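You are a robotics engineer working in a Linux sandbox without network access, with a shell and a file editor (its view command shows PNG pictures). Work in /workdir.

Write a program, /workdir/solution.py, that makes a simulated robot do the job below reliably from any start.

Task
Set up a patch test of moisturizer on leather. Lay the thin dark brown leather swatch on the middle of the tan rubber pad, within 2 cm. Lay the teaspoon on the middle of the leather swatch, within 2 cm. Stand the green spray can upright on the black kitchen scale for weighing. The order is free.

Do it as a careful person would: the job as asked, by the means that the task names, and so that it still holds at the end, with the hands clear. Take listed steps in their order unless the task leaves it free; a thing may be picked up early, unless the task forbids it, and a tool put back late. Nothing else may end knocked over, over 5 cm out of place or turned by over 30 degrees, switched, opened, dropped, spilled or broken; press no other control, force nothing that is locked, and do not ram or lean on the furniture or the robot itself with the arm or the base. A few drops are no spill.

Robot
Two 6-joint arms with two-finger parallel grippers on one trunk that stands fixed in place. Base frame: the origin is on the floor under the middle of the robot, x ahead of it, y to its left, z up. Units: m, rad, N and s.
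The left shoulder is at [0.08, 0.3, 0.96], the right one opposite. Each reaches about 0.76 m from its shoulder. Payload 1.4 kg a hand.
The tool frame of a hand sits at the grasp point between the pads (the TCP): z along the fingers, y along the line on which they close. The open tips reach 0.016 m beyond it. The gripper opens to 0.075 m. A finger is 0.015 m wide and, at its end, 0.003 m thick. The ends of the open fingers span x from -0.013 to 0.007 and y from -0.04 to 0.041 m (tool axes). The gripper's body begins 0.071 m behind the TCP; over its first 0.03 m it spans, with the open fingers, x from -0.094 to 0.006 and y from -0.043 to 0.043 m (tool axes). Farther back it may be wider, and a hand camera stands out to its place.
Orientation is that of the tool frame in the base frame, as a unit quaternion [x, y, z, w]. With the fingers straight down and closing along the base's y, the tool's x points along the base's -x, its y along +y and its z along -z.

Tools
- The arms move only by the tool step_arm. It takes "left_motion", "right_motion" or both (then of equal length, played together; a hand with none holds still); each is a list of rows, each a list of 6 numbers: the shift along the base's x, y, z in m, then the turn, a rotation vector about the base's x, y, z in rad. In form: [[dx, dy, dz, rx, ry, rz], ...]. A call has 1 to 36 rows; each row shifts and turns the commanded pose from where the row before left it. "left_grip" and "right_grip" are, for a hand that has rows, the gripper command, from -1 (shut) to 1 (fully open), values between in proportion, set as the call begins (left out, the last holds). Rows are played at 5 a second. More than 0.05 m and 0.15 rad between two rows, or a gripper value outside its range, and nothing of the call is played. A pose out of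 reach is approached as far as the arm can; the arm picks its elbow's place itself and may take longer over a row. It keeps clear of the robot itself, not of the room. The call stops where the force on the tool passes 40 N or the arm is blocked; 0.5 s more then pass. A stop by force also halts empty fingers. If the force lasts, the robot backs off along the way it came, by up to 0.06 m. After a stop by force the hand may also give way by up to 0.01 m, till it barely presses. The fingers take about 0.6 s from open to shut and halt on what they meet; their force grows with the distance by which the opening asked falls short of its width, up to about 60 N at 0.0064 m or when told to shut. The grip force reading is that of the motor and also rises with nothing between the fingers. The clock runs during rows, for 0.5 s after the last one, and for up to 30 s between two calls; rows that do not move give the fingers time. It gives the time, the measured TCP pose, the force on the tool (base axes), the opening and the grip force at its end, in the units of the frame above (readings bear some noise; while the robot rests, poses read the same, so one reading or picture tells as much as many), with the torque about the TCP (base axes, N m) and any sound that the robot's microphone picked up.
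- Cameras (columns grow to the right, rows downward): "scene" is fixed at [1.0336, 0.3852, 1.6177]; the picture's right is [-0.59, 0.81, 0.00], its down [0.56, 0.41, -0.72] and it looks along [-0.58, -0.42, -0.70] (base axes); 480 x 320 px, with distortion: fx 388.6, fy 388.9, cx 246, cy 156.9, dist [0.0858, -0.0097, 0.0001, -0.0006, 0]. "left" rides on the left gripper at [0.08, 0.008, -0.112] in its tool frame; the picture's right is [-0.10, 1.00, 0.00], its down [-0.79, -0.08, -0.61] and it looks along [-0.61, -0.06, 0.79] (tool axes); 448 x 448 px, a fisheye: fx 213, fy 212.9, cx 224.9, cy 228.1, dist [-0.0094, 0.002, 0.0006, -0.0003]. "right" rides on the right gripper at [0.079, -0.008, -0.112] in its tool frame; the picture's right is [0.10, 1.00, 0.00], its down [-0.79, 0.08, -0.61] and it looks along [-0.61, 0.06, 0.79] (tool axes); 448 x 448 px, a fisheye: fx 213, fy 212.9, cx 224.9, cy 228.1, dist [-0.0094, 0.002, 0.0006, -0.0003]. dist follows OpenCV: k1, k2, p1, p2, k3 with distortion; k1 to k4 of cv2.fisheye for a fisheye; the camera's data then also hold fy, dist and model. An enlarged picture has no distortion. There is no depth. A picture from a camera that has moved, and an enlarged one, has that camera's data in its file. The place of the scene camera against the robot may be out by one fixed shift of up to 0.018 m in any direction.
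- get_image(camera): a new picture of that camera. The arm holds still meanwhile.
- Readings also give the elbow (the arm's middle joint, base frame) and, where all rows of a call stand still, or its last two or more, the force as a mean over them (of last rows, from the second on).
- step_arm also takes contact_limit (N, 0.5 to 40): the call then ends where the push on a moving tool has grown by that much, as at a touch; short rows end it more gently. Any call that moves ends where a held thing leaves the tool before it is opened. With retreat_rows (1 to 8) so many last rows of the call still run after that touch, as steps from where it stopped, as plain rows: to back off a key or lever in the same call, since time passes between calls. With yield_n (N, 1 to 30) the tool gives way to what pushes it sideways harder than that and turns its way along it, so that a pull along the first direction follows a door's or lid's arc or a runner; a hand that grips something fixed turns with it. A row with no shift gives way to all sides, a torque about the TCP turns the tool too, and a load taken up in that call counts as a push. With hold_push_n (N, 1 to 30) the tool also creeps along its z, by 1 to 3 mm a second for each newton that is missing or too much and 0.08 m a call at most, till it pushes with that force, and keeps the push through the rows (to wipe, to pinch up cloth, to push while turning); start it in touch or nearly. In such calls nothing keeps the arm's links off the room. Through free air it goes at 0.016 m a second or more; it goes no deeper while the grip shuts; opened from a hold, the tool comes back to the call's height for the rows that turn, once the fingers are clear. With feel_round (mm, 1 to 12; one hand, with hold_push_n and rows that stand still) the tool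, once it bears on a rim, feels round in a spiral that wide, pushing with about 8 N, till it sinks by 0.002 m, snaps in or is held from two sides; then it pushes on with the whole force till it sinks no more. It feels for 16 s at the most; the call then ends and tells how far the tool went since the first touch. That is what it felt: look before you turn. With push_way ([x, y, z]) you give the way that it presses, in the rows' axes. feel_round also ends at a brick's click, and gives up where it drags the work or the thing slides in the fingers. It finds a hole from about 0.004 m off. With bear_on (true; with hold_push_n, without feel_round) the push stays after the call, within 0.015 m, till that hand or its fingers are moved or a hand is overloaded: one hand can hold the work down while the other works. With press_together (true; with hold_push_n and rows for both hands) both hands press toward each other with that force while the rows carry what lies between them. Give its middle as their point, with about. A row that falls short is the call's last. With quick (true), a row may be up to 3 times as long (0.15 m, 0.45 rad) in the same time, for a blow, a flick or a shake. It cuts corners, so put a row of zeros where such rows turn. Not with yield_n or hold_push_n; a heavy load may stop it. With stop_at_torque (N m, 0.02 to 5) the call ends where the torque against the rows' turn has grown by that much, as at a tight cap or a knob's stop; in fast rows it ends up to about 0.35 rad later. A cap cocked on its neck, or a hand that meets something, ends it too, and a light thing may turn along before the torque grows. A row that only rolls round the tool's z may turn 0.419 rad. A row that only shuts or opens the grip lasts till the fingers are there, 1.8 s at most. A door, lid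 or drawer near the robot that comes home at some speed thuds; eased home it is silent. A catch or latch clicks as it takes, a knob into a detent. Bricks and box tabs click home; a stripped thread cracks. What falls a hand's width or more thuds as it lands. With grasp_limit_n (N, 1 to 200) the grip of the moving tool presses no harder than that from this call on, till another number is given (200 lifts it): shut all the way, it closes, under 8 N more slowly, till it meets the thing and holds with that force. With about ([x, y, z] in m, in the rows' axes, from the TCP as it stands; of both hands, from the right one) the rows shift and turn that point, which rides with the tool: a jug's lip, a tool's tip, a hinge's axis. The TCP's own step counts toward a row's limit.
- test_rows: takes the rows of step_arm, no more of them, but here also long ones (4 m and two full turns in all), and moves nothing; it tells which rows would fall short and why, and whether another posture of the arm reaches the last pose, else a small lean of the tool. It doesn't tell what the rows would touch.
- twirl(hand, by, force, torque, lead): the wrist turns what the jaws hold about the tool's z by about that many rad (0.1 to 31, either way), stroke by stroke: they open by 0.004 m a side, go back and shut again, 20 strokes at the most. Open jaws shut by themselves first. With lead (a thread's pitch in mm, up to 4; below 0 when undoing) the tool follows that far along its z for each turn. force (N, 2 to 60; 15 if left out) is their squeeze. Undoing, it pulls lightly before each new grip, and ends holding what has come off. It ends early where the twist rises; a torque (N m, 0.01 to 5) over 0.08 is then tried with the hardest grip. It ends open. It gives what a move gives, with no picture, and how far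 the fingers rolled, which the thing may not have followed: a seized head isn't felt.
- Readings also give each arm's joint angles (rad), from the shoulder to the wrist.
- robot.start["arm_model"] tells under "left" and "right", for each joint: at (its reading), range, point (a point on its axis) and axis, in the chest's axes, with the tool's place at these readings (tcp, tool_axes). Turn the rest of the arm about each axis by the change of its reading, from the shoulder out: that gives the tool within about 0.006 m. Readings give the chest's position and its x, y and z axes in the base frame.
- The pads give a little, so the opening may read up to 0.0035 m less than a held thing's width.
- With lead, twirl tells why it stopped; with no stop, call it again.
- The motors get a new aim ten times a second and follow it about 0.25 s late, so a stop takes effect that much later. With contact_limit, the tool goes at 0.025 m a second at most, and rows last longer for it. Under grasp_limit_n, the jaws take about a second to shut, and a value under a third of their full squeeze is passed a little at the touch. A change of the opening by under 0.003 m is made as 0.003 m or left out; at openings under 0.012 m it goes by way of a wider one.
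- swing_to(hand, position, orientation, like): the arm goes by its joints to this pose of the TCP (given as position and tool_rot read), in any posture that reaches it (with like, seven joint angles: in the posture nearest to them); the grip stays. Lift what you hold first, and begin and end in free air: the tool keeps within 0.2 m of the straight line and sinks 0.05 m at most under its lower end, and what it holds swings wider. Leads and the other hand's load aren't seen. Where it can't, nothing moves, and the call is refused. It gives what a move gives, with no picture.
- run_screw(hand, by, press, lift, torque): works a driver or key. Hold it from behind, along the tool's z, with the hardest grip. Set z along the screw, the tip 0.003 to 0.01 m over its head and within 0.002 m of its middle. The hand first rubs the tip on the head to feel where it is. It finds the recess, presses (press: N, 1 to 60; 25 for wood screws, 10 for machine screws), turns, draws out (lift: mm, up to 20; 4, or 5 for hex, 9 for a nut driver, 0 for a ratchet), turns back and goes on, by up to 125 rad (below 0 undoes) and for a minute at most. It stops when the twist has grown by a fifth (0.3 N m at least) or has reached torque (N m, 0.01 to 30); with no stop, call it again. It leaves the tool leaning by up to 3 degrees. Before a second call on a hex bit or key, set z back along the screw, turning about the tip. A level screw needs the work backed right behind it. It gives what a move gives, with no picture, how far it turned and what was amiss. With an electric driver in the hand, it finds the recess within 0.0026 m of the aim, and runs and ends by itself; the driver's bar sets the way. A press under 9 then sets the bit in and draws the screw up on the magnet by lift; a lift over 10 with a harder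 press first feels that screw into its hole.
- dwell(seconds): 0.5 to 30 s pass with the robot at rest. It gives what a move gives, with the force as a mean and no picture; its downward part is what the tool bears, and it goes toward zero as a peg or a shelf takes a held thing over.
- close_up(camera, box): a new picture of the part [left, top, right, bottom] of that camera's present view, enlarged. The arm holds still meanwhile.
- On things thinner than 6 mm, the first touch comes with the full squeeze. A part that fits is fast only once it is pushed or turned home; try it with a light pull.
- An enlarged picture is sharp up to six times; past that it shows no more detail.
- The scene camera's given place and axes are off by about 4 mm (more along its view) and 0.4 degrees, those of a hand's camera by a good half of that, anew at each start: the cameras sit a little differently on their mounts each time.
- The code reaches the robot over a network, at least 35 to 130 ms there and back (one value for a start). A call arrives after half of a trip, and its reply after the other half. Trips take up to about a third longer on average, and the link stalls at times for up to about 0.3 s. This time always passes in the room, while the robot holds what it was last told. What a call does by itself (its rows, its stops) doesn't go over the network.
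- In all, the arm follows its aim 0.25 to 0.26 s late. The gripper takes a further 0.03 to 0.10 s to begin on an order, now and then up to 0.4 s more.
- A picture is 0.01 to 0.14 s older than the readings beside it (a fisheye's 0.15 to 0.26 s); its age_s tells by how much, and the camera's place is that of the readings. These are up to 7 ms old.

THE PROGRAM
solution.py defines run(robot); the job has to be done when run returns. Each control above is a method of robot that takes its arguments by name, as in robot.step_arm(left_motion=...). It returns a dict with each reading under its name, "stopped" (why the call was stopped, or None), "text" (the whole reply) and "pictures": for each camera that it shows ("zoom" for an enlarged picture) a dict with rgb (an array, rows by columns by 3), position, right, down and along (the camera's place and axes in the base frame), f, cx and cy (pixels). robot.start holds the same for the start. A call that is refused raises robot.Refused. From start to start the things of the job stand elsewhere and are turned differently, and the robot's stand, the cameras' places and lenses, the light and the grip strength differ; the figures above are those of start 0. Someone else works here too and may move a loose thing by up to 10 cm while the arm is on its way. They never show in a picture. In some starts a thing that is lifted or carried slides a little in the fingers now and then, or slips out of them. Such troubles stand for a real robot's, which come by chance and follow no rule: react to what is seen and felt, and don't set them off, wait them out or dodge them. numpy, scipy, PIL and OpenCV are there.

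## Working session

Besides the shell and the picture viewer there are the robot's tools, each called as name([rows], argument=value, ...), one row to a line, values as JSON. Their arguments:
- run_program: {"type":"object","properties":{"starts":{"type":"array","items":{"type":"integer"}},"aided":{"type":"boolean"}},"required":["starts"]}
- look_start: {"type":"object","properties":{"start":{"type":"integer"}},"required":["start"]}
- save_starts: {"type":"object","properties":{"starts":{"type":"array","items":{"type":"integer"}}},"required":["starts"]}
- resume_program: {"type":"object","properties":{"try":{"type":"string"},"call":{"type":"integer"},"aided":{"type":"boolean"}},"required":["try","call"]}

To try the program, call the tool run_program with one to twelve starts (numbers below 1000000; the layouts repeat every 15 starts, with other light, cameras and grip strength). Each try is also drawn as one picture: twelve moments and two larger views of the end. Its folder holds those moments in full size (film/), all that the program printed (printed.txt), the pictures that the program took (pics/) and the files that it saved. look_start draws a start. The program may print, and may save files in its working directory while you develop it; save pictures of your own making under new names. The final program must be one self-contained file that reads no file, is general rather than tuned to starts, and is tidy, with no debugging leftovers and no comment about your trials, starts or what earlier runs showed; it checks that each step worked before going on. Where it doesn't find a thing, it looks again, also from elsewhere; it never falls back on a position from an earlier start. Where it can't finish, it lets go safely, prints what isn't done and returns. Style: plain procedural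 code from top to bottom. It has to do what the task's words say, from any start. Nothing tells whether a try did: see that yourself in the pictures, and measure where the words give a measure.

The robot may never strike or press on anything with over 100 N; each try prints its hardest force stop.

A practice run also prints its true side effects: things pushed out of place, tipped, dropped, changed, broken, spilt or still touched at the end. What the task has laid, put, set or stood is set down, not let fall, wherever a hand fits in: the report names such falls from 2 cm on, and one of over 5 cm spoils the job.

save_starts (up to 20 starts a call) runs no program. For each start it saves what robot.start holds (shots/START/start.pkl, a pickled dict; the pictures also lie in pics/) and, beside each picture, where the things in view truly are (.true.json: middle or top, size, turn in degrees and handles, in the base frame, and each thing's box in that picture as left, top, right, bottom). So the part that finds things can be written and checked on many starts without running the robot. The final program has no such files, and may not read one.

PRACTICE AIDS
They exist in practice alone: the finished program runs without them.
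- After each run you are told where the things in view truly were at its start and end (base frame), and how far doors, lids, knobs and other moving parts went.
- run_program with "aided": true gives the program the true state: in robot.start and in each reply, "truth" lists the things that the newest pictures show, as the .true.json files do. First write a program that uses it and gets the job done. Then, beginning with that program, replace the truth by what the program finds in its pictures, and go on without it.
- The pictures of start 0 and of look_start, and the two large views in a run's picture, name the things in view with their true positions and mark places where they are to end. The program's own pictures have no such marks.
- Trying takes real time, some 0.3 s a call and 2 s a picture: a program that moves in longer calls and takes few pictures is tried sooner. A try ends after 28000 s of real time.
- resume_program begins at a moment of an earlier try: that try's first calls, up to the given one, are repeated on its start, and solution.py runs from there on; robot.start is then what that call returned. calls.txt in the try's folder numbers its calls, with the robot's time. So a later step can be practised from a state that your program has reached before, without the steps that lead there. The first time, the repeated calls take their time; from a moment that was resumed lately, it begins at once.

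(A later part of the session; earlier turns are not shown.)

```bash
cd /workdir; wc -l parts/*.py; cat parts/10_head.py parts/20_vision.py
```

```text
  114 parts/10_head.py
  202 parts/20_vision.py
  227 parts/30_arm.py
  241 parts/40_plan.py
  250 parts/50_find.py
  263 parts/60_steps.py
 1297 total
"""Patch test: leather swatch onto the pad, spray can onto the scale, teaspoon onto the swatch.

The scene camera finds the things by colour and outline. The hand camera measures each one again
from close by, in the frame of the arm's own readings, before it is gripped or laid on.
A pose is a pair (position, rotation matrix). Lengths are in m, angles in rad.
"""
import itertools

import cv2
import numpy as np
from scipy.spatial import ConvexHull
from scipy.spatial.transform import Rotation

DEG = np.pi / 180
UP = np.array([0.0, 0.0, 1.0])

# Heights of the surfaces that things rest on.
TABLE = 0.914
PAD_TOP = TABLE + 0.012
SCALE_TOP = TABLE + 0.018
POT_TOP = TABLE + 0.095


# ---------------------------------------------------------------- geometry

def turn(vector):
    """The rotation matrix of a rotation vector, or of each in a list."""
    vector = np.asarray(vector, float)
    return cv2.Rodrigues(vector)[0] if vector.ndim == 1 else Rotation.from_rotvec(vector).as_matrix()


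def turn_between(a, b):
    return Rotation.from_matrix(b @ a.T).as_rotvec()


def heading(vector):
    return np.arctan2(vector[1], vector[0])


def level(angle):
    return np.array([np.cos(angle), np.sin(angle), 0.0])


def apart(a, b):
    """Distance between two points as seen from above."""
    return float(np.hypot(a[0] - b[0], a[1] - b[1]))


def at_height(point, z):
    return np.array([point[0], point[1], z])


def join(a, b):
    """Pose b, given in the frame of pose a, in the frame that a is given in."""
    return a[0] + a[1] @ b[0], a[1] @ b[1]


def inverse(a):
    return -a[1].T @ a[0], a[1].T


def moved(pose, shift):
    return pose[0] + shift, pose[1]


def backed(pose, back, up=0.0):
    """A tool pose drawn back along its fingers, and raised."""
    return moved(pose, up * UP - back * pose[1][:, 2])


def pointing(yaw, pitch, roll=0.0):
    """Tool axes with the fingers toward yaw, dipped by pitch; at roll 0 they close level."""
    return turn(yaw * UP) @ turn([0, np.pi / 2 + pitch, 0]) @ turn(roll * UP)


def slab(length, width, corner, layers):
    """Points on a box with rounded corners; layers are (height, inset)."""
    points = []
    for (z, inset), k, a in itertools.product(layers, range(4), (0, 30, 60, 90)):
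        middle = np.sign(level((90 * k + 45) * DEG)) * [length / 2 - corner, width / 2 - corner, 0]
        points.append(middle + (corner - inset) * level((90 * k + a) * DEG) + z * UP)
    return np.array(points)


def spoon_rim():
    """The rim of the teaspoon, in order round it; its bowl is at +x."""
    side = [(-0.069, 0.0035, 0.002), (-0.064, 0.0046, 0.002), (-0.046, 0.0042, 0.002), (-0.026, 0.0035, 0.005),
            (-0.002, 0.0027, 0.010), (0.017, 0.0022, 0.013), (0.023, 0.003, 0.012)]
    side += [(0.0465 - 0.0235 * np.cos(a), 0.0145 * np.sin(a), 0.010) for a in np.arange(25, 180, 15) * DEG]
    return np.vstack([side, (np.array(side) * [1, -1, 1])[::-1]])


# Each thing's points, about the middle of its underside.
SHAPE = {
    "pad": slab(0.15, 0.2, 0.006, [(0.002, 0), (0.009, 0), (0.012, 0.003)]),
    "scale": slab(0.17, 0.22, 0.02, [(0.004, 0.002), (0.016, 0), (0.018, 0.001)]),
    "swatch": np.array([(x, s * y, z) for x, y in [(-0.074, 0.0595), (0.059, 0.060), (0.074, 0.045)]
                        for s in (1, -1) for z in (0, 0.002)]),
    "can": np.array([r * level(a) + z * UP for a in np.arange(0, 360, 15) * DEG for z, r in
                     [(0.001, 0.024), (0.006, 0.026), (0.125, 0.026), (0.145, 0.0245), (0.17, 0.0215),
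                      (0.204, 0.0165), (0.221, 0.0145)]]),
    "spoon": spoon_rim(),
}

# Tones against the table top, each with its spread: log brightness, log red/green, log green/blue.
# A second tone is that of a glossy surface where it mirrors the light.
TONE = {
    "table": [((0.0, 0.0, 0.0), (0.5, 0.07, 0.07))],
    "pad": [((-0.44, 0.26, 0.19), (0.35, 0.07, 0.07))],
    "swatch": [((-1.05, 0.35, 0.29), (0.30, 0.11, 0.12))],
    "can": [((-0.15, -0.07, 0.09), (0.45, 0.045, 0.06))],
    "scale": [((-1.40, 0.03, 0.03), (0.45, 0.08, 0.16)), ((-0.70, 0.02, -0.17), (0.25, 0.06, 0.07))],
}


# ---------------------------------------------------------------- pictures

def project(view, points):
    """Pixels (column, row) at which a picture shows points of the base frame."""
    d = (np.asarray(points, float) - view["position"]) @ np.array([view["right"], view["down"], view["along"]]).T
    side = np.maximum(np.hypot(d[..., 0], d[..., 1]), 1e-9)
    if view.get("model") == "fisheye":
        r = np.arctan2(side, d[..., 2])
    else:
        r = np.minimum(side / np.maximum(d[..., 2], 1e-6), 20.0 if view.get("model") is None else 2.0)
    k = view.get("dist", (0, 0))
    r = r * (1 + k[0] * r ** 2 + k[1] * r ** 4) / side
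    return np.stack([view["cx"] + view["f"] * r * d[..., 0],
                     view["cy"] + view.get("fy", view["f"]) * r * d[..., 1]], -1)


def in_picture(view, pixels):
    rows, columns = view["rgb"].shape[:2]
    inside = (pixels > 2).all(-1) & (pixels < [columns - 3, rows - 3]).all(-1)
    if view.get("model") == "fisheye":
        inside &= np.hypot(pixels[..., 0] - view["cx"], pixels[..., 1] - view["cy"]) < 1.03 * view["f"]
    return inside


def sample(image, pixels):
    return cv2.remap(image, pixels.astype(np.float32), None, cv2.INTER_LINEAR, borderMode=cv2.BORDER_REPLICATE)


def grid(z, step):
    """Points that cover the work area at one height."""
    x, y = np.meshgrid(np.arange(0.15, 1.05, step), np.arange(-0.7, 0.7, step), indexing="ij")
    return np.dstack([x, y, np.full_like(x, z)])


def develop(picture, white=None):
    """A picture with its tones, measured against the table top's (white)."""
    light = np.log(cv2.GaussianBlur(picture["rgb"].astype(np.float32), (0, 0), 0.8) + 6)
    tone = np.dstack([light[..., 1], light[..., 0] - light[..., 1], light[..., 1] - light[..., 2]])
    if white is None:
        pixels = project(picture, grid(TABLE, 0.005)[56:140, 50:230])
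        pixels = np.unique((pixels[in_picture(picture, pixels)] // 2 * 2).astype(int), axis=0)
        pixels = pixels[picture["rgb"][pixels[:, 1], pixels[:, 0]].max(-1) < 245]
        seen = tone[pixels[:, 1], pixels[:, 0]] if len(pixels) > 200 else tone.reshape(-1, 3)
        seen = seen[seen[:, 0] >= np.percentile(seen[:, 0], 40)]
        white = np.median(seen[seen[:, 1] <= np.percentile(seen[:, 1], 20) + 0.12], axis=0)
    tone = tone - white
    tone[..., 1:] *= np.clip((255 - picture["rgb"].max(-1, keepdims=True)) / 12, 0, 1)
    return dict(picture, white=white, tone=tone)


def likeness(view, kind):
    """For each pixel, from 0 to 1, how much it looks like a part of that thing."""
    if kind == "spoon":
        grey = view["rgb"][..., 1]
        ground = cv2.medianBlur(np.ascontiguousarray(grey), 15).astype(np.float32)
        return 1 - np.exp(-(np.log((grey + np.float32(6)) / (ground + 6)) / 0.2) ** 2)
    return np.max([np.exp(-0.5 * (((view["tone"] - mean) / spread) ** 2).sum(-1))
                   for mean, spread in np.float32(TONE[kind])], 0)


def outline(view, kind, pose, count=120):
    """Points along a thing's outline in a picture, and the outward directions there."""
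    points = SHAPE[kind] @ pose[1].T + pose[0]
    rays = points - view["position"]
    rays /= np.linalg.norm(rays, axis=1, keepdims=True)
    order = np.arange(len(points))
    if kind != "spoon":
        frame = np.linalg.svd(rays.mean(0)[None])[2]
        flat = rays @ frame[1:].T / np.maximum(np.abs(rays @ frame[0]), 0.05)[:, None]
        order = ConvexHull(flat, qhull_options="QJ").vertices
    order = np.append(order, order[0])
    way = np.append(0, np.cumsum(np.linalg.norm(np.diff(rays[order], axis=0), axis=1)))
    stops = np.linspace(0, way[-1], count, endpoint=False)
    rim = np.stack([np.interp(stops, way, points[order, k]) for k in range(3)], 1)
    pixels = project(view, rim)
    tangent = np.roll(pixels, -1, 0) - np.roll(pixels, 1, 0)
    outward = tangent[:, ::-1] * [1, -1] / (np.linalg.norm(tangent, axis=1, keepdims=True) + 1e-9)
    return rim, outward * np.sign(np.sum(outward * (pixels - pixels.mean(0))))


def edge_strength(view, kind, like, pixels, outward, span):
    """From 0 to 1: how well the picture shows that thing's border at these pixels."""
    step = sample(view["tone"], pixels - span * outward) - sample(view["tone"], pixels + span * outward)
    step = np.linalg.norm(step * np.float32([1, 3, 3]), axis=-1)
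    if kind == "spoon":
        beyond = sample(view["tone"], pixels + (span + 2) * outward) - sample(view["tone"], pixels + (3 * span + 2) * outward)
        weight = 1 / (1 + np.abs(beyond[..., 0]) / 0.25)
    else:
        inner, outer = (sample(like, pixels + s * (span + 1.5) * outward) for s in (-1, 1))
        weight = (0.15 + 0.85 * np.sqrt(inner)) * (1 - 0.6 * outer)
    return step / (step + 0.15) * weight * in_picture(view, pixels)


def fit_together(view, things, pivot, spread):
    """Lay the outlines of things on a picture, by one shift and one turn about a pivot, each within its spread.

    Gives that move as a pose, and for each thing the share of its outline that lies on clear edges.
    """
    spread, like = np.array(spread, float), {kind: likeness(view, kind) for kind in things}

    def change(x):
        axes = turn(x[3:] * spread[3:])
        return pivot + x[:3] * spread[:3] - axes @ pivot, axes

    def shown(rim, xs):
        points = (rim - pivot) @ turn(xs[:, 3:] * spread[3:]).transpose(0, 2, 1)
        return project(view, points + (pivot + xs[:, :3] * spread[:3])[:, None])

    def edges(kind, x, reach):
        """Along an outline: how far off the nearest edge is, how clear it is, and how x moves the outline."""
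        rim, outward = outline(view, kind, join(change(x), things[kind]))
        pixels = shown((rim - change(x)[0]) @ change(x)[1], x + np.vstack([np.zeros(6), 0.01 * np.eye(6)]))
        steps = np.linspace(-reach, reach, 41)
        strength = edge_strength(view, kind, like[kind], pixels[0][:, None] + steps[:, None] * outward[:, None],
                                 outward[:, None], 1.0)
        crest = np.maximum(strength - 0.85 * strength.max(1, keepdims=True), 0)
        crest *= np.abs(steps - steps[strength.argmax(1), None]) < 2
        return (crest @ steps / (crest.sum(1) + 1e-9), np.minimum(strength.max(1) / 0.3, 1) ** 2,
                np.sum((pixels[1:] - pixels[0]) * outward, -1).T / 0.01, in_picture(view, pixels[0]))

    trials = np.random.default_rng(0).normal(size=(6000, 6))
    scores = -0.003 * (trials ** 2).sum(1)
    for kind, pose in things.items():
        rim, outward = outline(view, kind, pose, int(80 / len(things) ** 0.5))
        scores += edge_strength(view, kind, like[kind], shown(rim, trials), outward, 2.5).mean(1)
    slack = [[max(1.2, 0.0015 * len(things) ** 0.5 * view["f"] / np.linalg.norm(pose[0] - view["position"]))]
             for pose in things.values()]
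    best = (0.0, np.zeros(6), np.zeros(len(things)))
    for x in trials[np.argsort(-scores)[:6]]:
        for reach in (4, 4, 3, 3, 2, 2) if list(things) == ["spoon"] else (12, 9, 6, 4, 3, 3):
            miss, clear, slope, inside = map(np.concatenate, zip(*(edges(kind, x, reach) for kind in things)))
            step = np.zeros(6)
            for _ in range(4):
                weight = 0.2 * clear / (1 + ((miss - slope @ step) / (0.5 + reach / 4)) ** 2)
                step = np.linalg.solve(slope.T * weight @ slope + np.eye(6), slope.T @ (weight * miss) - x)
            x = x + step
        on_edge = clear.reshape(len(things), -1) * (np.abs(miss - slope @ step).reshape(len(things), -1) < slack)
        shares = on_edge.mean(1) / np.maximum(inside.reshape(len(things), -1).mean(1), 0.75)
        if shares.sum() > best[0] and np.abs(x).max() < 5:
            best = (shares.sum(), x, shares)
    return change(best[1]), dict(zip(things, map(float, best[2])))


def fit(view, kind, guess, spread):
    """A thing's pose in a picture, near a guess, and the share of its outline that is seen."""
    change, shares = fit_together(view, {kind: guess}, guess[0], spread)
    return join(change, guess), shares[kind]


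def from_above(view, image, places):
    pixels = project(view, places)
    return sample(image, pixels) * in_picture(view, pixels)


def footprint_scores(view, kind, places, step):
    """For each place and a number of yaws: how well a flat thing and the ground round it match the picture."""
    like = likeness(view, kind)
    if kind == "spoon":
        grounds = ["table"] if places[0, 0, 2] == TABLE else ["pad", "swatch", "scale"]
        ground = np.max([likeness(view, k) for k in grounds], 0) * (1 - like)
    else:
        ground = likeness(view, "table") if kind == "scale" else 1 - like
    like, ground = (from_above(view, image, places + 0.7 * SHAPE[kind][:, 2].max() * UP) for image in (like, ground))
    parts = [SHAPE[kind][SHAPE[kind][:, 0] * s > 0.02 * s] for s in (1, -1)] if kind == "spoon" else [SHAPE[kind]]
    yaws = np.arange(0, 360, 5) * DEG if kind == "spoon" else np.arange(0, 180, 10) * DEG
    size, scores = int((np.linalg.norm(SHAPE[kind][:, :2], axis=1).max() + 0.03) / step), []
    for yaw in yaws:
        bodies = np.zeros((len(parts), 2 * size + 1, 2 * size + 1), np.uint8)
        for body, part in zip(bodies, parts):
            corners = ((part @ turn(yaw * UP).T)[:, 1::-1] / step + size) * 16
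            cv2.fillConvexPoly(body, cv2.convexHull(corners.astype(np.int32)), 1, shift=4)
        away = cv2.distanceTransform(1 - bodies.max(0), cv2.DIST_L2, 3) * step
        ring = (away > 0.006) & (away < 0.025)
        filled = [cv2.filter2D(like, -1, np.float32(body / body.sum())) for body in bodies]
        scores.append(np.prod(filled, 0) * cv2.filter2D(ground, -1, np.float32(ring / ring.sum())) ** 2)
    return np.array(scores), yaws


def column_scores(view, places):
    """For each place: how well an upright can there matches the picture."""
    like = likeness(view, "can")
    across = np.cross(places - view["position"], UP)
    across /= np.linalg.norm(across, axis=-1, keepdims=True) + 1e-9
    inside, left, right = (np.mean([from_above(view, like, places + z * UP + side * across)
                                    for z in np.arange(-0.01, 0.235, 0.02)], 0) for side in (0, 0.038, -0.038))
    beyond = np.mean([from_above(view, like, places + z * UP) for z in (-0.08, -0.06, 0.27, 0.29)], 0)
    return (inside - (left + right) / 2 - 0.3 * beyond)[None], [0.0]


def candidates(view, kind, z, count=3):
    """The likeliest poses of a thing that rests at height z, with their scores, from a whole picture."""
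    step = 0.0025 if kind == "spoon" else 0.005
    places = grid(z, step)
    scores, yaws = column_scores(view, places) if kind == "can" else footprint_scores(view, kind, places, step)
    best, found = scores.max(0), []
    for _ in range(count):
        i, j = np.unravel_index(best.argmax(), best.shape)
        found.append((float(best[i, j]), (places[i, j], turn(yaws[scores[:, i, j].argmax()] * UP))))
        best[np.linalg.norm(places - places[i, j], axis=-1) < 0.07] = -1
    return found
```

```bash
cd /workdir; cat parts/30_arm.py
```

```text
# ---------------------------------------------------------------- the arms

BASE = {"left": np.array([0.06, 0.3, 0.96]), "right": np.array([0.06, -0.3, 0.96])}
SHOULDER, UPPER_ARM, FOREARM, WRIST, ELBOW_BEND = 0.02, 0.264, 0.2522, 0.0738, 0.2395
WRIST_TO_TCP = np.array([0.044, 0.0, 0.167])
LOWEST = np.array([-2.5, -1.5, ELBOW_BEND + 0.1, -1.535, -1.535, -2.05])
HIGHEST = np.array([2.5, 2.05, 3.05, 1.535, 1.535, 2.05])
OPEN = 0.075
TIP = 0.016
WIDTH = {"swatch": (0.0004, 0.005), "can": (0.02, 0.056), "spoon": (0.0004, 0.012)}  # the opening on each, held

# Balls (x, y, z, radius) that cover the gripper's body and the camera on its stalk, in tool axes.
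HAND_BALLS = [(x, y, -0.085, 0.022) for x in (-0.012, -0.044, -0.076) for y in (-0.026, 0, 0.026)] + [
    (-0.044, 0, -0.13, 0.035), (-0.044, 0, -0.167, 0.035), (0.005, 0, -0.118, 0.01), (0.03, 0, -0.118, 0.01),
    (0.055, 0, -0.118, 0.01), (0.083, 0, -0.117, 0.018)]

reading = {}  # the robot's latest readings
bias = {}  # for each hand: the shift and the turn from its pose as read to its pose as seen
world = {}  # the pose at which each thing was last seen
load = {}  # for a hand that holds a thing: its kind and its pose in tool axes


class Setback(Exception):
    """A step did not go as planned, and has to be begun again."""


def tool(hand):
    shift, twist = bias[hand]
    return (np.array(reading[hand + "_position"]) + shift,
            twist @ Rotation.from_quat(reading[hand + "_tool_rot"]).as_matrix())


def gap(hand):
    return reading[hand + "_finger_gap"]


def joints(hand, pose):
    """The six joint angles for a tool pose; None where it is too far away."""
    axes = bias[hand][1].T @ pose[1]
    wrist = pose[0] - bias[hand][0] - axes @ WRIST_TO_TCP - BASE[hand]
    swing = heading(wrist)
    flat = turn(-swing * UP) @ axes
    pitch = np.arctan2(-flat[2, 2], flat[0, 2])
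    out = np.hypot(wrist[0], wrist[1]) - SHOULDER - WRIST * np.cos(pitch)
    up = wrist[2] + WRIST * np.sin(pitch)
    cosine = (out ** 2 + up ** 2 - UPPER_ARM ** 2 - FOREARM ** 2) / (2 * UPPER_ARM * FOREARM)
    if abs(cosine) > 1:
        return None
    fold = np.arccos(cosine)
    lean = np.arctan2(out, up) - np.arctan2(FOREARM * np.sin(fold), UPPER_ARM + FOREARM * cosine)
    return np.array([swing, lean, fold + ELBOW_BEND, np.pi / 2 + pitch - lean - fold - ELBOW_BEND,
                     np.arcsin(np.clip(flat[1, 2], -1, 1)), np.arctan2(flat[1, 0], flat[1, 1])])


def posture(hand, q):
    """The tool pose for joint angles, and balls (x, y, z, radius) that cover the arm up to the wrist."""
    swing = turn(q[0] * UP)
    shoulder = BASE[hand] + bias[hand][0] + swing @ [SHOULDER, 0, 0]
    elbow = shoulder + swing @ turn([0, q[1], 0]) @ UP * UPPER_ARM
    knuckle = elbow + swing @ turn([0, q[1] + q[2] - ELBOW_BEND, 0]) @ UP * FOREARM
    link = swing @ turn([0, q[1] + q[2] + q[3], 0])
    wrist = knuckle + link @ UP * WRIST
    axes = link @ turn([-q[4], 0, 0]) @ turn(q[5] * UP)
    points = [*np.linspace(shoulder, elbow, 5)[2:], *np.linspace(elbow, knuckle, 6)[1:], wrist - 0.06 * link[:, 0]]
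    return (wrist + axes @ WRIST_TO_TCP, bias[hand][1] @ axes), np.c_[points, np.full(len(points), 0.04)]


def arm_balls(hand, q, opening, held=None):
    """Balls that cover an arm, its hand and what it holds."""
    pose, arm = posture(hand, q)
    balls = HAND_BALLS + [(x, side * (opening / 2 + y), z, radius) for side in (1, -1) for x, y, z, radius in
                          [(-0.002, 0, 0.011, 0.006), (-0.006, 0.002, -0.012, 0.009),
                           (-0.012, 0.006, -0.035, 0.013), (-0.022, 0.008, -0.056, 0.016)]]
    if held:
        cover = {"can": [(0, 0, z, 0.026) for z in (0.026, 0.07, 0.115, 0.16, 0.2)],
                 "swatch": [(x, y, 0, 0.004) for x in np.linspace(-0.07, 0.07, 7) for y in np.linspace(-0.056, 0.056, 6)],
                 "spoon": [(x, 0, 0.012, 0.012) for x in (-0.06, -0.03, 0.03, 0.06)]}[held[0]]
        balls = balls + [(*(held[1][0] + held[1][1] @ ball[:3]), ball[3]) for ball in cover]
    balls = np.array(balls)
    return np.vstack([arm, np.c_[balls[:, :3] @ pose[1].T + pose[0], balls[:, 3]]])


def obstacles(hand, without=()):
    """Upright blocks to keep clear of. Rows: x, y, yaw, half length, half width, rounding, bottom, top."""
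    wall = min([-0.62] + [pose[0][1] - 0.1 for pose in world.values()])
    blocks = [(0, wall - 1, 0, 3, 1, 0, 0, 3), (-0.05, 0, 0, 0, 0, 0.06, 0, 3), (-1.25, 0, 0, 1, 3, 0, 0, 3)]
    if "table" not in without:
        blocks.append((0, 0, 0, 3, 3, 0, 0, TABLE))
    sizes = {"pad": (0.075, 0.1, 0, 0.012), "scale": (0.085, 0.11, 0, 0.018), "swatch": (0.074, 0.06, 0, 0.003),
             "spoon": (0.06, 0, 0.015, 0.014), "pot": (0, 0, 0.037, 0.095), "can": (0, 0, 0.026, 0.225)}
    for kind, (place, axes) in world.items():
        if kind in without:
            continue
        if kind == "can" and axes[2, 2] < 0.7:
            blocks.append((*(place + 0.11 * axes[:, 2])[:2], heading(axes[:, 2]), 0.09, 0, 0.026, 0, place[2] + 0.026))
        else:
            blocks.append((*place[:2], heading(axes[:, 0]), *sizes[kind][:3], place[2], place[2] + sizes[kind][3]))
    other = "left" if hand == "right" else "right"
    blocks += [(x, y, 0, 0, 0, r, z - r, z + r) for x, y, z, r in arm_balls(other, present_joints(other), OPEN)]
    return np.array(blocks, float)


def present_joints(hand):
    q = reading[hand + "_joint angles"]
    found = joints(hand, tool(hand))
    return found if found is not None else np.array([heading(tool(hand)[0] - BASE[hand]), q[1], q[3], q[4], 0, 0])


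def clearance(balls, blocks):
    dx, dy = balls[:, 0, None] - blocks[:, 0], balls[:, 1, None] - blocks[:, 1]
    cos, sin = np.cos(blocks[:, 2]), np.sin(blocks[:, 2])
    aside = np.hypot(np.maximum(np.abs(dx * cos + dy * sin) - blocks[:, 3], 0),
                     np.maximum(np.abs(dy * cos - dx * sin) - blocks[:, 4], 0)) - blocks[:, 5]
    over = np.maximum(blocks[:, 6] - balls[:, 2, None], balls[:, 2, None] - blocks[:, 7])
    distance = np.hypot(np.maximum(aside, 0), np.maximum(over, 0)) + np.minimum(np.maximum(aside, over), 0)
    return float((distance - balls[:, 3, None]).min())


def slack(q):
    """How much farther the arm could stretch."""
    return (UPPER_ARM + FOREARM) * (1 - np.cos((q[2] - ELBOW_BEND) / 2))


def room(hand, poses, blocks, opening, held=None):
    """The least room at these tool poses, to obstacles and to the arm's limits; below 0 where one fails."""
    angles = [joints(hand, pose) for pose in poses]
    if any(q is None for q in angles):
        return -1.0
    spare = min(min(0.15 * np.minimum(q - LOWEST, HIGHEST - q).min(), 4 * slack(q)) for q in angles)
    return spare if spare < 0 else min(spare, *(clearance(arm_balls(hand, q, opening, held), blocks) for q in angles))


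def play(robot, hand, poses, opening=None, still=1, **options):
    """Lead the tool through poses, as far as it can reach them."""
    poses = [tool(hand)] + list(poses)
    rows = [[*map(float, b[0] - a[0]), *map(float, turn_between(a[1], b[1]))] for a, b in zip(poses, poses[1:])]
    rows += [[0.0] * 6] * still
    if opening is not None:
        options[hand + "_grip"] = float(2 * opening / OPEN - 1)
    for first in range(0, len(rows), 36):
        reading.update(robot.step_arm(**{hand + "_motion": rows[first:first + 36]}, **options))
        if hand in load and gap(hand) < WIDTH[load[hand][0]][0]:
            kind, in_hand = load.pop(hand)
            world[kind] = join(tool(hand), in_hand)
            raise Setback(f"the {kind} has slipped out of the {hand} hand")
        if reading["stopped"]:
            raise Setback(f"the {hand} arm was stopped: {reading['stopped']}")
        if "out of reach" in reading["text"]:
            return


def straight(start, end, step):
    twist = turn_between(start[1], end[1])
    count = int(max(np.linalg.norm(end[0] - start[0]) / step, np.linalg.norm(twist) / min(5 * step, 0.12))) + 1
    return [(start[0] + (end[0] - start[0]) * t, turn(twist * t) @ start[1]) for t in np.arange(1, count + 1) / count]


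def move(robot, hand, pose, step=0.015, within=0.003, opening=None):
    """Go straight to a pose, and make up for what the soft joints fall short."""
    for _ in range(3):
        play(robot, hand, straight(tool(hand), pose, step), opening)
        if np.linalg.norm(tool(hand)[0] - pose[0]) < within:
            return
    if np.linalg.norm(tool(hand)[0] - pose[0]) > 0.015 + within:
        raise Setback(f"the {hand} arm does not get where it should")


def way(*stops):
    """Joint angles from each stop to the next."""
    return np.vstack([np.linspace(a, b, int(np.abs(b - a).max() / 0.04) + 2)[1:] for a, b in zip(stops, stops[1:])])


def route(hand, goal, opening):
    """Joint angles along a short, low way to the goal that keeps clear of everything known."""
    start, held = present_joints(hand), load.get(hand)
    blocks = obstacles(hand, held[:1] if held else ())
    ends = [clearance(arm_balls(hand, q, opening, held), blocks) for q in (start, goal)]

    def shortfall(path):
        """How far the way comes nearer to things than it should; at its ends it may be as near as they are."""
        steps = np.arange(len(path))
        wanted = np.minimum(0.035, np.minimum(ends[0] + 0.002 * steps, ends[1] + 0.002 * steps[::-1]) - 0.004)
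        return max(need - clearance(arm_balls(hand, q, opening, held), blocks) for q, need in zip(path, wanted))

    def cost(path):
        return len(path) + (200 * max(posture(hand, q)[0][0][2] for q in path[::3]) if held else 0)

    def allowed(q):
        return np.clip(q, LOWEST + [0.05, 0.05, 0.4, 0.05, 0.05, 0.05], HIGHEST - 0.05)

    drawn_back = [np.array([0, -a, b, a - b + c, 0, 0]) for a, b, c in [
        (0, 0, 0), (0.08, 0.05, 0), (0.2, 0, 0), (0.2, 0.25, 0), (0.3, 0.4, 0), (0.5, 0.3, 0), (0.6, 0.8, 0),
        (0.9, 0.8, 0), (0.4, 0, -0.4)]]
    rng = np.random.default_rng(0)
    detours = [way(start, allowed(start + a), allowed(goal + b), goal) for a, b in itertools.product(drawn_back, repeat=2)]
    detours += [way(start, allowed((start + goal) / 2 + rng.normal(size=6) * [0.3, 0.4, 0.4, 0.4, 0.2, 0]), goal)
                for _ in range(60)]
    best = (shortfall(way(start, goal)), way(start, goal))
    for path in sorted(detours, key=cost) if best[0] > 0 else []:
        best = min(best, (shortfall(path), path), key=lambda pair: pair[0])
        if best[0] <= 0:
            break
    if best[0] > max(0.0, min(*ends, 0.035) - 0.008):
        raise Setback(f"no clear way for the {hand} arm")
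    return best[1]


def travel(robot, hand, pose, opening=None, within=0.006):
    """Go to a pose through free air."""
    goal, step = joints(hand, pose), 0.02 if hand in load else 0.04
    if goal is None:
        raise Setback(f"out of the {hand} arm's reach")
    for _ in range(3):
        poses = [tool(hand)]
        path = [posture(hand, q)[0] for q in route(hand, goal, max(gap(hand), opening or 0))]
        for here, ahead in zip(path, path[1:] + [None]):
            if (ahead is None or np.linalg.norm(ahead[0] - poses[-1][0]) > step
                    or np.linalg.norm(turn_between(poses[-1][1], ahead[1])) > 0.11):
                poses += straight(poses[-1], here, step)
        play(robot, hand, poses[1:], opening)
        short = np.linalg.norm(tool(hand)[0] - pose[0])
        if short < within:
            return
        if short < 0.04:
            return move(robot, hand, pose, within=within)
    raise Setback(f"the {hand} arm does not get where it should")
```

```bash
cd /workdir; cat parts/40_plan.py
```

```text
# ---------------------------------------------------------------- choosing grips

SWATCH_DIP, SWATCH_LETGO_DIP = 14 * DEG, 24 * DEG
CAN_GRIP_HEIGHT = 0.118
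ARCH = np.array([-0.004, 0, 0.009])  # where the spoon's handle is pinched


def best_of(options, what):
    """The option with the highest worth, from (room, liking, option); room counts up to 0.025."""
    options = [(min(spare, 0.025) + liking, option) for spare, liking, option in options if spare > 0.002]
    if not options:
        raise Setback(f"no way to {what}")
    return max(options, key=lambda pair: pair[0])


def outside(kind, places):
    """How far places lie beyond a flat thing's outline, as seen from above; below 0 within it."""
    sides = ConvexHull(SHAPE[kind][:, :2]).equations
    return ((np.asarray(places) - world[kind][0]) @ world[kind][1][:, :2] @ sides[:, :2].T + sides[:, 2]).max(-1)


def overlap(kind, pose, other):
    """How far a thing at this pose reaches over another."""
    points = SHAPE[kind] @ pose[1].T + pose[0]
    return -outside(other, np.linspace(points[:, None], points, 6)).min()


def run_to(kind, start, direction, limit, beyond):
    """How far it is along a line until one is this far beyond a thing's outline, or back within that."""
    steps = np.arange(0, limit, 0.001)
    out = outside(kind, start + steps[:, None] * direction) > beyond
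    return min(steps[out != out[0]], default=limit)


def awkward(hand, pose):
    """A small cost for a wrist that is bent sideways and for an arm that is nearly straight."""
    q = joints(hand, pose)
    return 0.0 if q is None else 0.005 * abs(q[4]) + 0.3 * max(0.04 - slack(q), 0)


def yaws_toward(hand, place, step=10):
    return heading(place - BASE[hand]) + np.arange(-60, 61, step) * DEG


def swatch_laid(in_hand, yaw):
    """The held swatch's pose on the pad's middle, with the fingers toward yaw."""
    return at_height(world["pad"][0], PAD_TOP), turn((yaw - heading(in_hand[1][2])) * UP)


def swatch_laying(in_hand, yaw):
    """Tool poses that lay the held swatch on the pad's middle: far edge down, near edge down, fingers out."""
    laid, ahead = swatch_laid(in_hand, yaw), level(yaw)
    flat = join(laid, inverse(in_hand))
    hinge = np.cross(UP, ahead)
    far = laid[0] + ahead * (SHAPE["swatch"] @ laid[1].T @ ahead).max()
    dip = turn(SWATCH_DIP * hinge)
    leaning = (far + dip @ (flat[0] - far), dip @ flat[1])
    axes = pointing(yaw, SWATCH_LETGO_DIP, np.sign(flat[1][2, 1]) * np.pi / 2)
    low = (at_height(flat[0] - 0.004 * ahead, PAD_TOP + 0.022), axes)
    return leaning, low, moved(low, -0.05 * ahead)


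def plan_swatch_laying(hand, in_hand):
    """The worth of the best way to lay the held swatch, and the fingers' yaw for it."""
    blocks, options = obstacles(hand, ("swatch", "pad")), []
    for yaw in yaws_toward(hand, world["pad"][0]):
        leaning, low, out = swatch_laying(in_hand, yaw)
        spare = min(room(hand, [moved(leaning, 0.02 * UP), moved(leaning, 0.07 * UP)], blocks, 0, ("swatch", in_hand)),
                    room(hand, [moved(pose, 0.01 * UP) for pose in (low, out)] + [moved(out, 0.1 * UP)], blocks, 0.02))
        askew = abs(swatch_laid(in_hand, yaw)[1][:, 0] @ world["pad"][1][:, 0])
        options.append((spare, -awkward(hand, leaning) - 0.003 * askew, yaw))
    return best_of(options, "lay the swatch on the pad")


def plan_swatch_grip():
    """The hand and the tool pose, in the swatch's frame, to take it by its faces where it overhangs."""
    swatch, options = world["swatch"], []
    for hand in BASE:
        blocks = obstacles(hand, ("swatch", "pot"))
        for roll in (np.pi / 2, -np.pi / 2):
            grips = []
            for yaw, aside in itertools.product(yaws_toward(hand, swatch[0]), (-0.03, 0, 0.03)):
                ahead = swatch[1].T @ level(yaw)
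                tip = aside * np.cross(UP, ahead) - np.sqrt(0.056 ** 2 - aside ** 2) * ahead
                place = swatch[0] + swatch[1] @ tip
                depth = run_to("swatch", place, -level(yaw), 0.1, 0)
                if depth < 0.022 or outside("swatch", place) > -0.016:
                    continue
                grip = (tip - (TIP + max(depth - 0.032, 0)) * ahead + 0.001 * UP, pointing(heading(ahead), 0, roll))
                pose = join(swatch, grip)
                spare = min(room(hand, [pose, backed(pose, 0.06), backed(pose, 0, 0.05)], blocks, 0.06),
                            room(hand, [backed(pose, 0.06, 0.05)], blocks, 0) - 0.005)
                grips.append((spare, -awkward(hand, pose) + 0.3 * min(depth, 0.03) - 0.05 * abs(aside), grip))
            try:
                worth, grip = best_of(grips, "grip the swatch")
                options.append((1, worth + plan_swatch_laying(hand, inverse(grip))[0], (hand, grip)))
            except Setback:
                continue
    return best_of(options, "take the swatch to the pad")[1]


def swatch_strokes(goal):
    """Ways for a fingertip to slide the lying swatch toward a goal: (what it gains, where it lands, its stroke).

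    It pushes square on a rear edge, on the pad or up to the pad, or else drags on top, where it slips part of the way.
    """
    middle, axes = world["swatch"]
    offset, length = at_height(goal - middle, 0), apart(goal, middle)
    strokes = [(min(0.15 * length, 0.006), middle - 0.025 * offset / length + 0.002 * UP, offset * min(1.8, 0.07 / length))]
    for quarter, aside in itertools.product(range(4), (0, 0.015, -0.015)):
        ahead = level(heading(axes[:, 0]) + quarter * np.pi / 2)
        edge = middle + aside * np.cross(UP, ahead) - SHAPE["swatch"][:, quarter % 2].max() * ahead
        need = np.clip(offset @ ahead, 0, 0.09)
        if outside("pad", edge - 0.011 * ahead) < -0.002:
            start, stroke = at_height(edge - 0.011 * ahead, PAD_TOP), need + 0.006
        elif outside("pad", edge) > 0.008:
            need = run_to("pad", edge, ahead, need, 0.004)
            start, stroke = at_height(edge - 0.024 * ahead, TABLE), need + 0.017
        else:
            continue
        if need > 0.004:
            strokes.append((length - apart(offset, need * ahead) - 0.1 * abs(aside), start, stroke * ahead))
    return strokes


def plan_swatch_slide(goal):
    """The hand, the tool pose at which its shut fingertips land, and their stroke, to slide the swatch."""
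    options = []
    for (gain, start, stroke), hand in itertools.product(swatch_strokes(goal), BASE):
        blocks = obstacles(hand, ("swatch", "pad", "table"))
        for pitch, yaw in itertools.product(np.arange(45, 91, 7.5) * DEG, yaws_toward(hand, start, 20)):
            axes = pointing(yaw, pitch)
            pose = (start - TIP * axes[:, 2], axes)
            path = [moved(pose, t * stroke) for t in (0, 0.33, 0.67, 1)]
            spare = room(hand, path + [backed(pose, 0.03, 0.03), moved(path[-1], 0.03 * UP)], blocks, 0)
            options.append((spare, 2 * gain + 0.03 * pitch - awkward(hand, pose), (hand, pose, stroke)))
    return best_of(options, "slide the swatch")[1]


def scale_pan():
    """The middle of the weighing pan. The scale's display is at its -y end."""
    return join(world["scale"], (np.array([0, 0.018, 0.018]), np.eye(3)))[0]


def on_pan(place, within):
    return np.abs((place - scale_pan()) @ world["scale"][1])[:2].max() < within


def over_scale(hand, pose):
    """Where a can is held before it is stood at this tool pose: higher, and nearer to the shoulder."""
    return moved(pose, 0.04 * UP - 0.02 * level(heading(pose[0] - BASE[hand])))


def plan_can_standing(hand, in_hand, start, doubt=0.0):
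    """The worth of the best way to stand the held can on the scale from a tool pose, and the can's pose there.

    The scale may be nearer than it seems by doubt.
    """
    blocks, options, start = obstacles(hand, ("can", "scale")), [], joints(hand, start)
    for dx, dy in itertools.product(np.arange(-0.048 - doubt, 0.041, 0.008), (-0.032, -0.016, 0, 0.016, 0.032)):
        foot = scale_pan() + world["scale"][1] @ [dx, dy, 0]
        for yaw in heading(foot - BASE[hand]) + np.arange(-30, 31, 7.5) * DEG:
            stood = (foot, turn((yaw - heading(in_hand[1][2])) * UP))
            pose = join(stood, inverse(in_hand))
            spare = room(hand, [pose, over_scale(hand, pose), backed(pose, 0.06, 0.02)], blocks, OPEN)
            options.append((spare, -awkward(hand, pose) - 9 * np.hypot(dx, dy) ** 2, stood))
    options = sorted((o for o in options if o[0] > 0), key=lambda o: -min(o[0], 0.025) - o[1])[:25]
    for k, (spare, liking, stood) in enumerate(options):
        path = way(start, joints(hand, over_scale(hand, join(stood, inverse(in_hand))))) if start is not None else []
        blocked = any(clearance(arm_balls(hand, q, 0.05, ("can", in_hand)), blocks) < 0 for q in path[::2])
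        options[k] = (spare, liking - 0.012 * blocked, stood)
    return best_of(options, "stand the can on the scale")


def plan_can_rest(hand, in_hand):
    """The held can's pose on the nearest clear place, on the table or on the scale."""
    can, options = join(tool(hand), in_hand), []
    blocks = {TABLE: obstacles(hand, ("can", "table")), SCALE_TOP: obstacles(hand, ("can", "table", "scale"))}
    for dx, dy in itertools.product(np.arange(-0.09, 0.091, 0.01), repeat=2):
        foot = can[0] + [dx, dy, 0]
        z = SCALE_TOP if on_pan(foot, 0.04) else TABLE
        stood = (at_height(foot, z), turn(np.cross(can[1][:, 2], UP)) @ can[1])
        pose = join(stood, inverse(in_hand))
        if foot[0] > min(world["can"][0][0], world["pad"][0][0]) - 0.03:
            spare = room(hand, [pose, moved(pose, 0.03 * UP)], blocks[z], OPEN, ("can", in_hand))
            options.append((spare - 0.006, -np.hypot(dx, dy), stood))
    return best_of(options, "put the can down")[1]


def plan_can_grip():
    """The hand and the tool pose, in the can's frame, to take it round its body."""
    can, options = world["can"], []
    for hand, pitch in itertools.product(BASE, np.array([0, 4, 8, 12, 16]) * DEG):
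        blocks, grips = obstacles(hand, ("can",)), []
        for yaw in yaws_toward(hand, can[0]):
            pose = (can[0] + CAN_GRIP_HEIGHT * UP, pointing(yaw, pitch))
            path = [moved(pose, -back * level(yaw)) for back in (0, 0.05, 0.1)] + [moved(pose, 0.04 * UP)]
            grips.append((room(hand, path, blocks, OPEN), -awkward(hand, pose), join(inverse(can), pose)))
        try:
            worth, grip = best_of(grips, "grip the can")
            lifted = moved(join(can, grip), 0.04 * UP)
            options.append((1, worth + plan_can_standing(hand, inverse(grip), lifted, 0.024)[0], (hand, grip)))
        except Setback:
            continue
    return best_of(options, "take the can to the scale")[1]


def spoon_laying(in_hand, axes):
    """The tool pose, with these axes, at which the held spoon lies on the middle of the swatch."""
    return world["swatch"][0] + 0.002 * UP - axes @ in_hand[0], axes


def plan_spoon_laying(hand, in_hand, axes):
    """The worth of the best way to turn the tool's axes about the vertical to lay the spoon, and the axes then."""
    blocks, options = obstacles(hand, ("spoon", "swatch", "pad", "table")), []
    for yaw in np.arange(0, 360, 10) * DEG:
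        pose = spoon_laying(in_hand, turn(yaw * UP) @ axes)
        spare = room(hand, [pose, moved(pose, 0.035 * UP), backed(pose, 0.03, 0.04)], blocks, 0.03, ("spoon", in_hand))
        across = abs(np.sin(heading(pose[1] @ in_hand[1][:, 0]) - heading(world["swatch"][1][:, 0])))
        options.append((spare, -awkward(hand, pose) - 0.012 * max(across - 0.5, 0), pose[1]))
    return best_of(options, "lay the spoon on the swatch")


def plan_spoon_grip():
    """The hand and the tool pose, in the spoon's frame, to pinch the arch of its handle."""
    spoon, options = world["spoon"], []
    for hand, pitch, yaw, roll in itertools.product(BASE, np.arange(45, 91, 5) * DEG, (0, np.pi), (0, np.pi)):
        axes = pointing(yaw, pitch, roll)
        grip = (at_height(ARCH, 0.002) - TIP * axes[:, 2], axes)
        pose = join(spoon, grip)
        spare = room(hand, [pose, moved(pose, 0.04 * UP), backed(pose, 0.03, 0.04)],
                     obstacles(hand, ("spoon", "swatch", "pad", "table")), 0.04)
        try:
            if spare > 0:
                liking = plan_spoon_laying(hand, inverse(grip), pose[1])[0] - awkward(hand, pose)
                options.append((spare, liking - 0.01 * abs(pitch - 70 * DEG), (hand, grip)))
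        except Setback:
            continue
    return best_of(options, "take the spoon to the swatch")[1]
```

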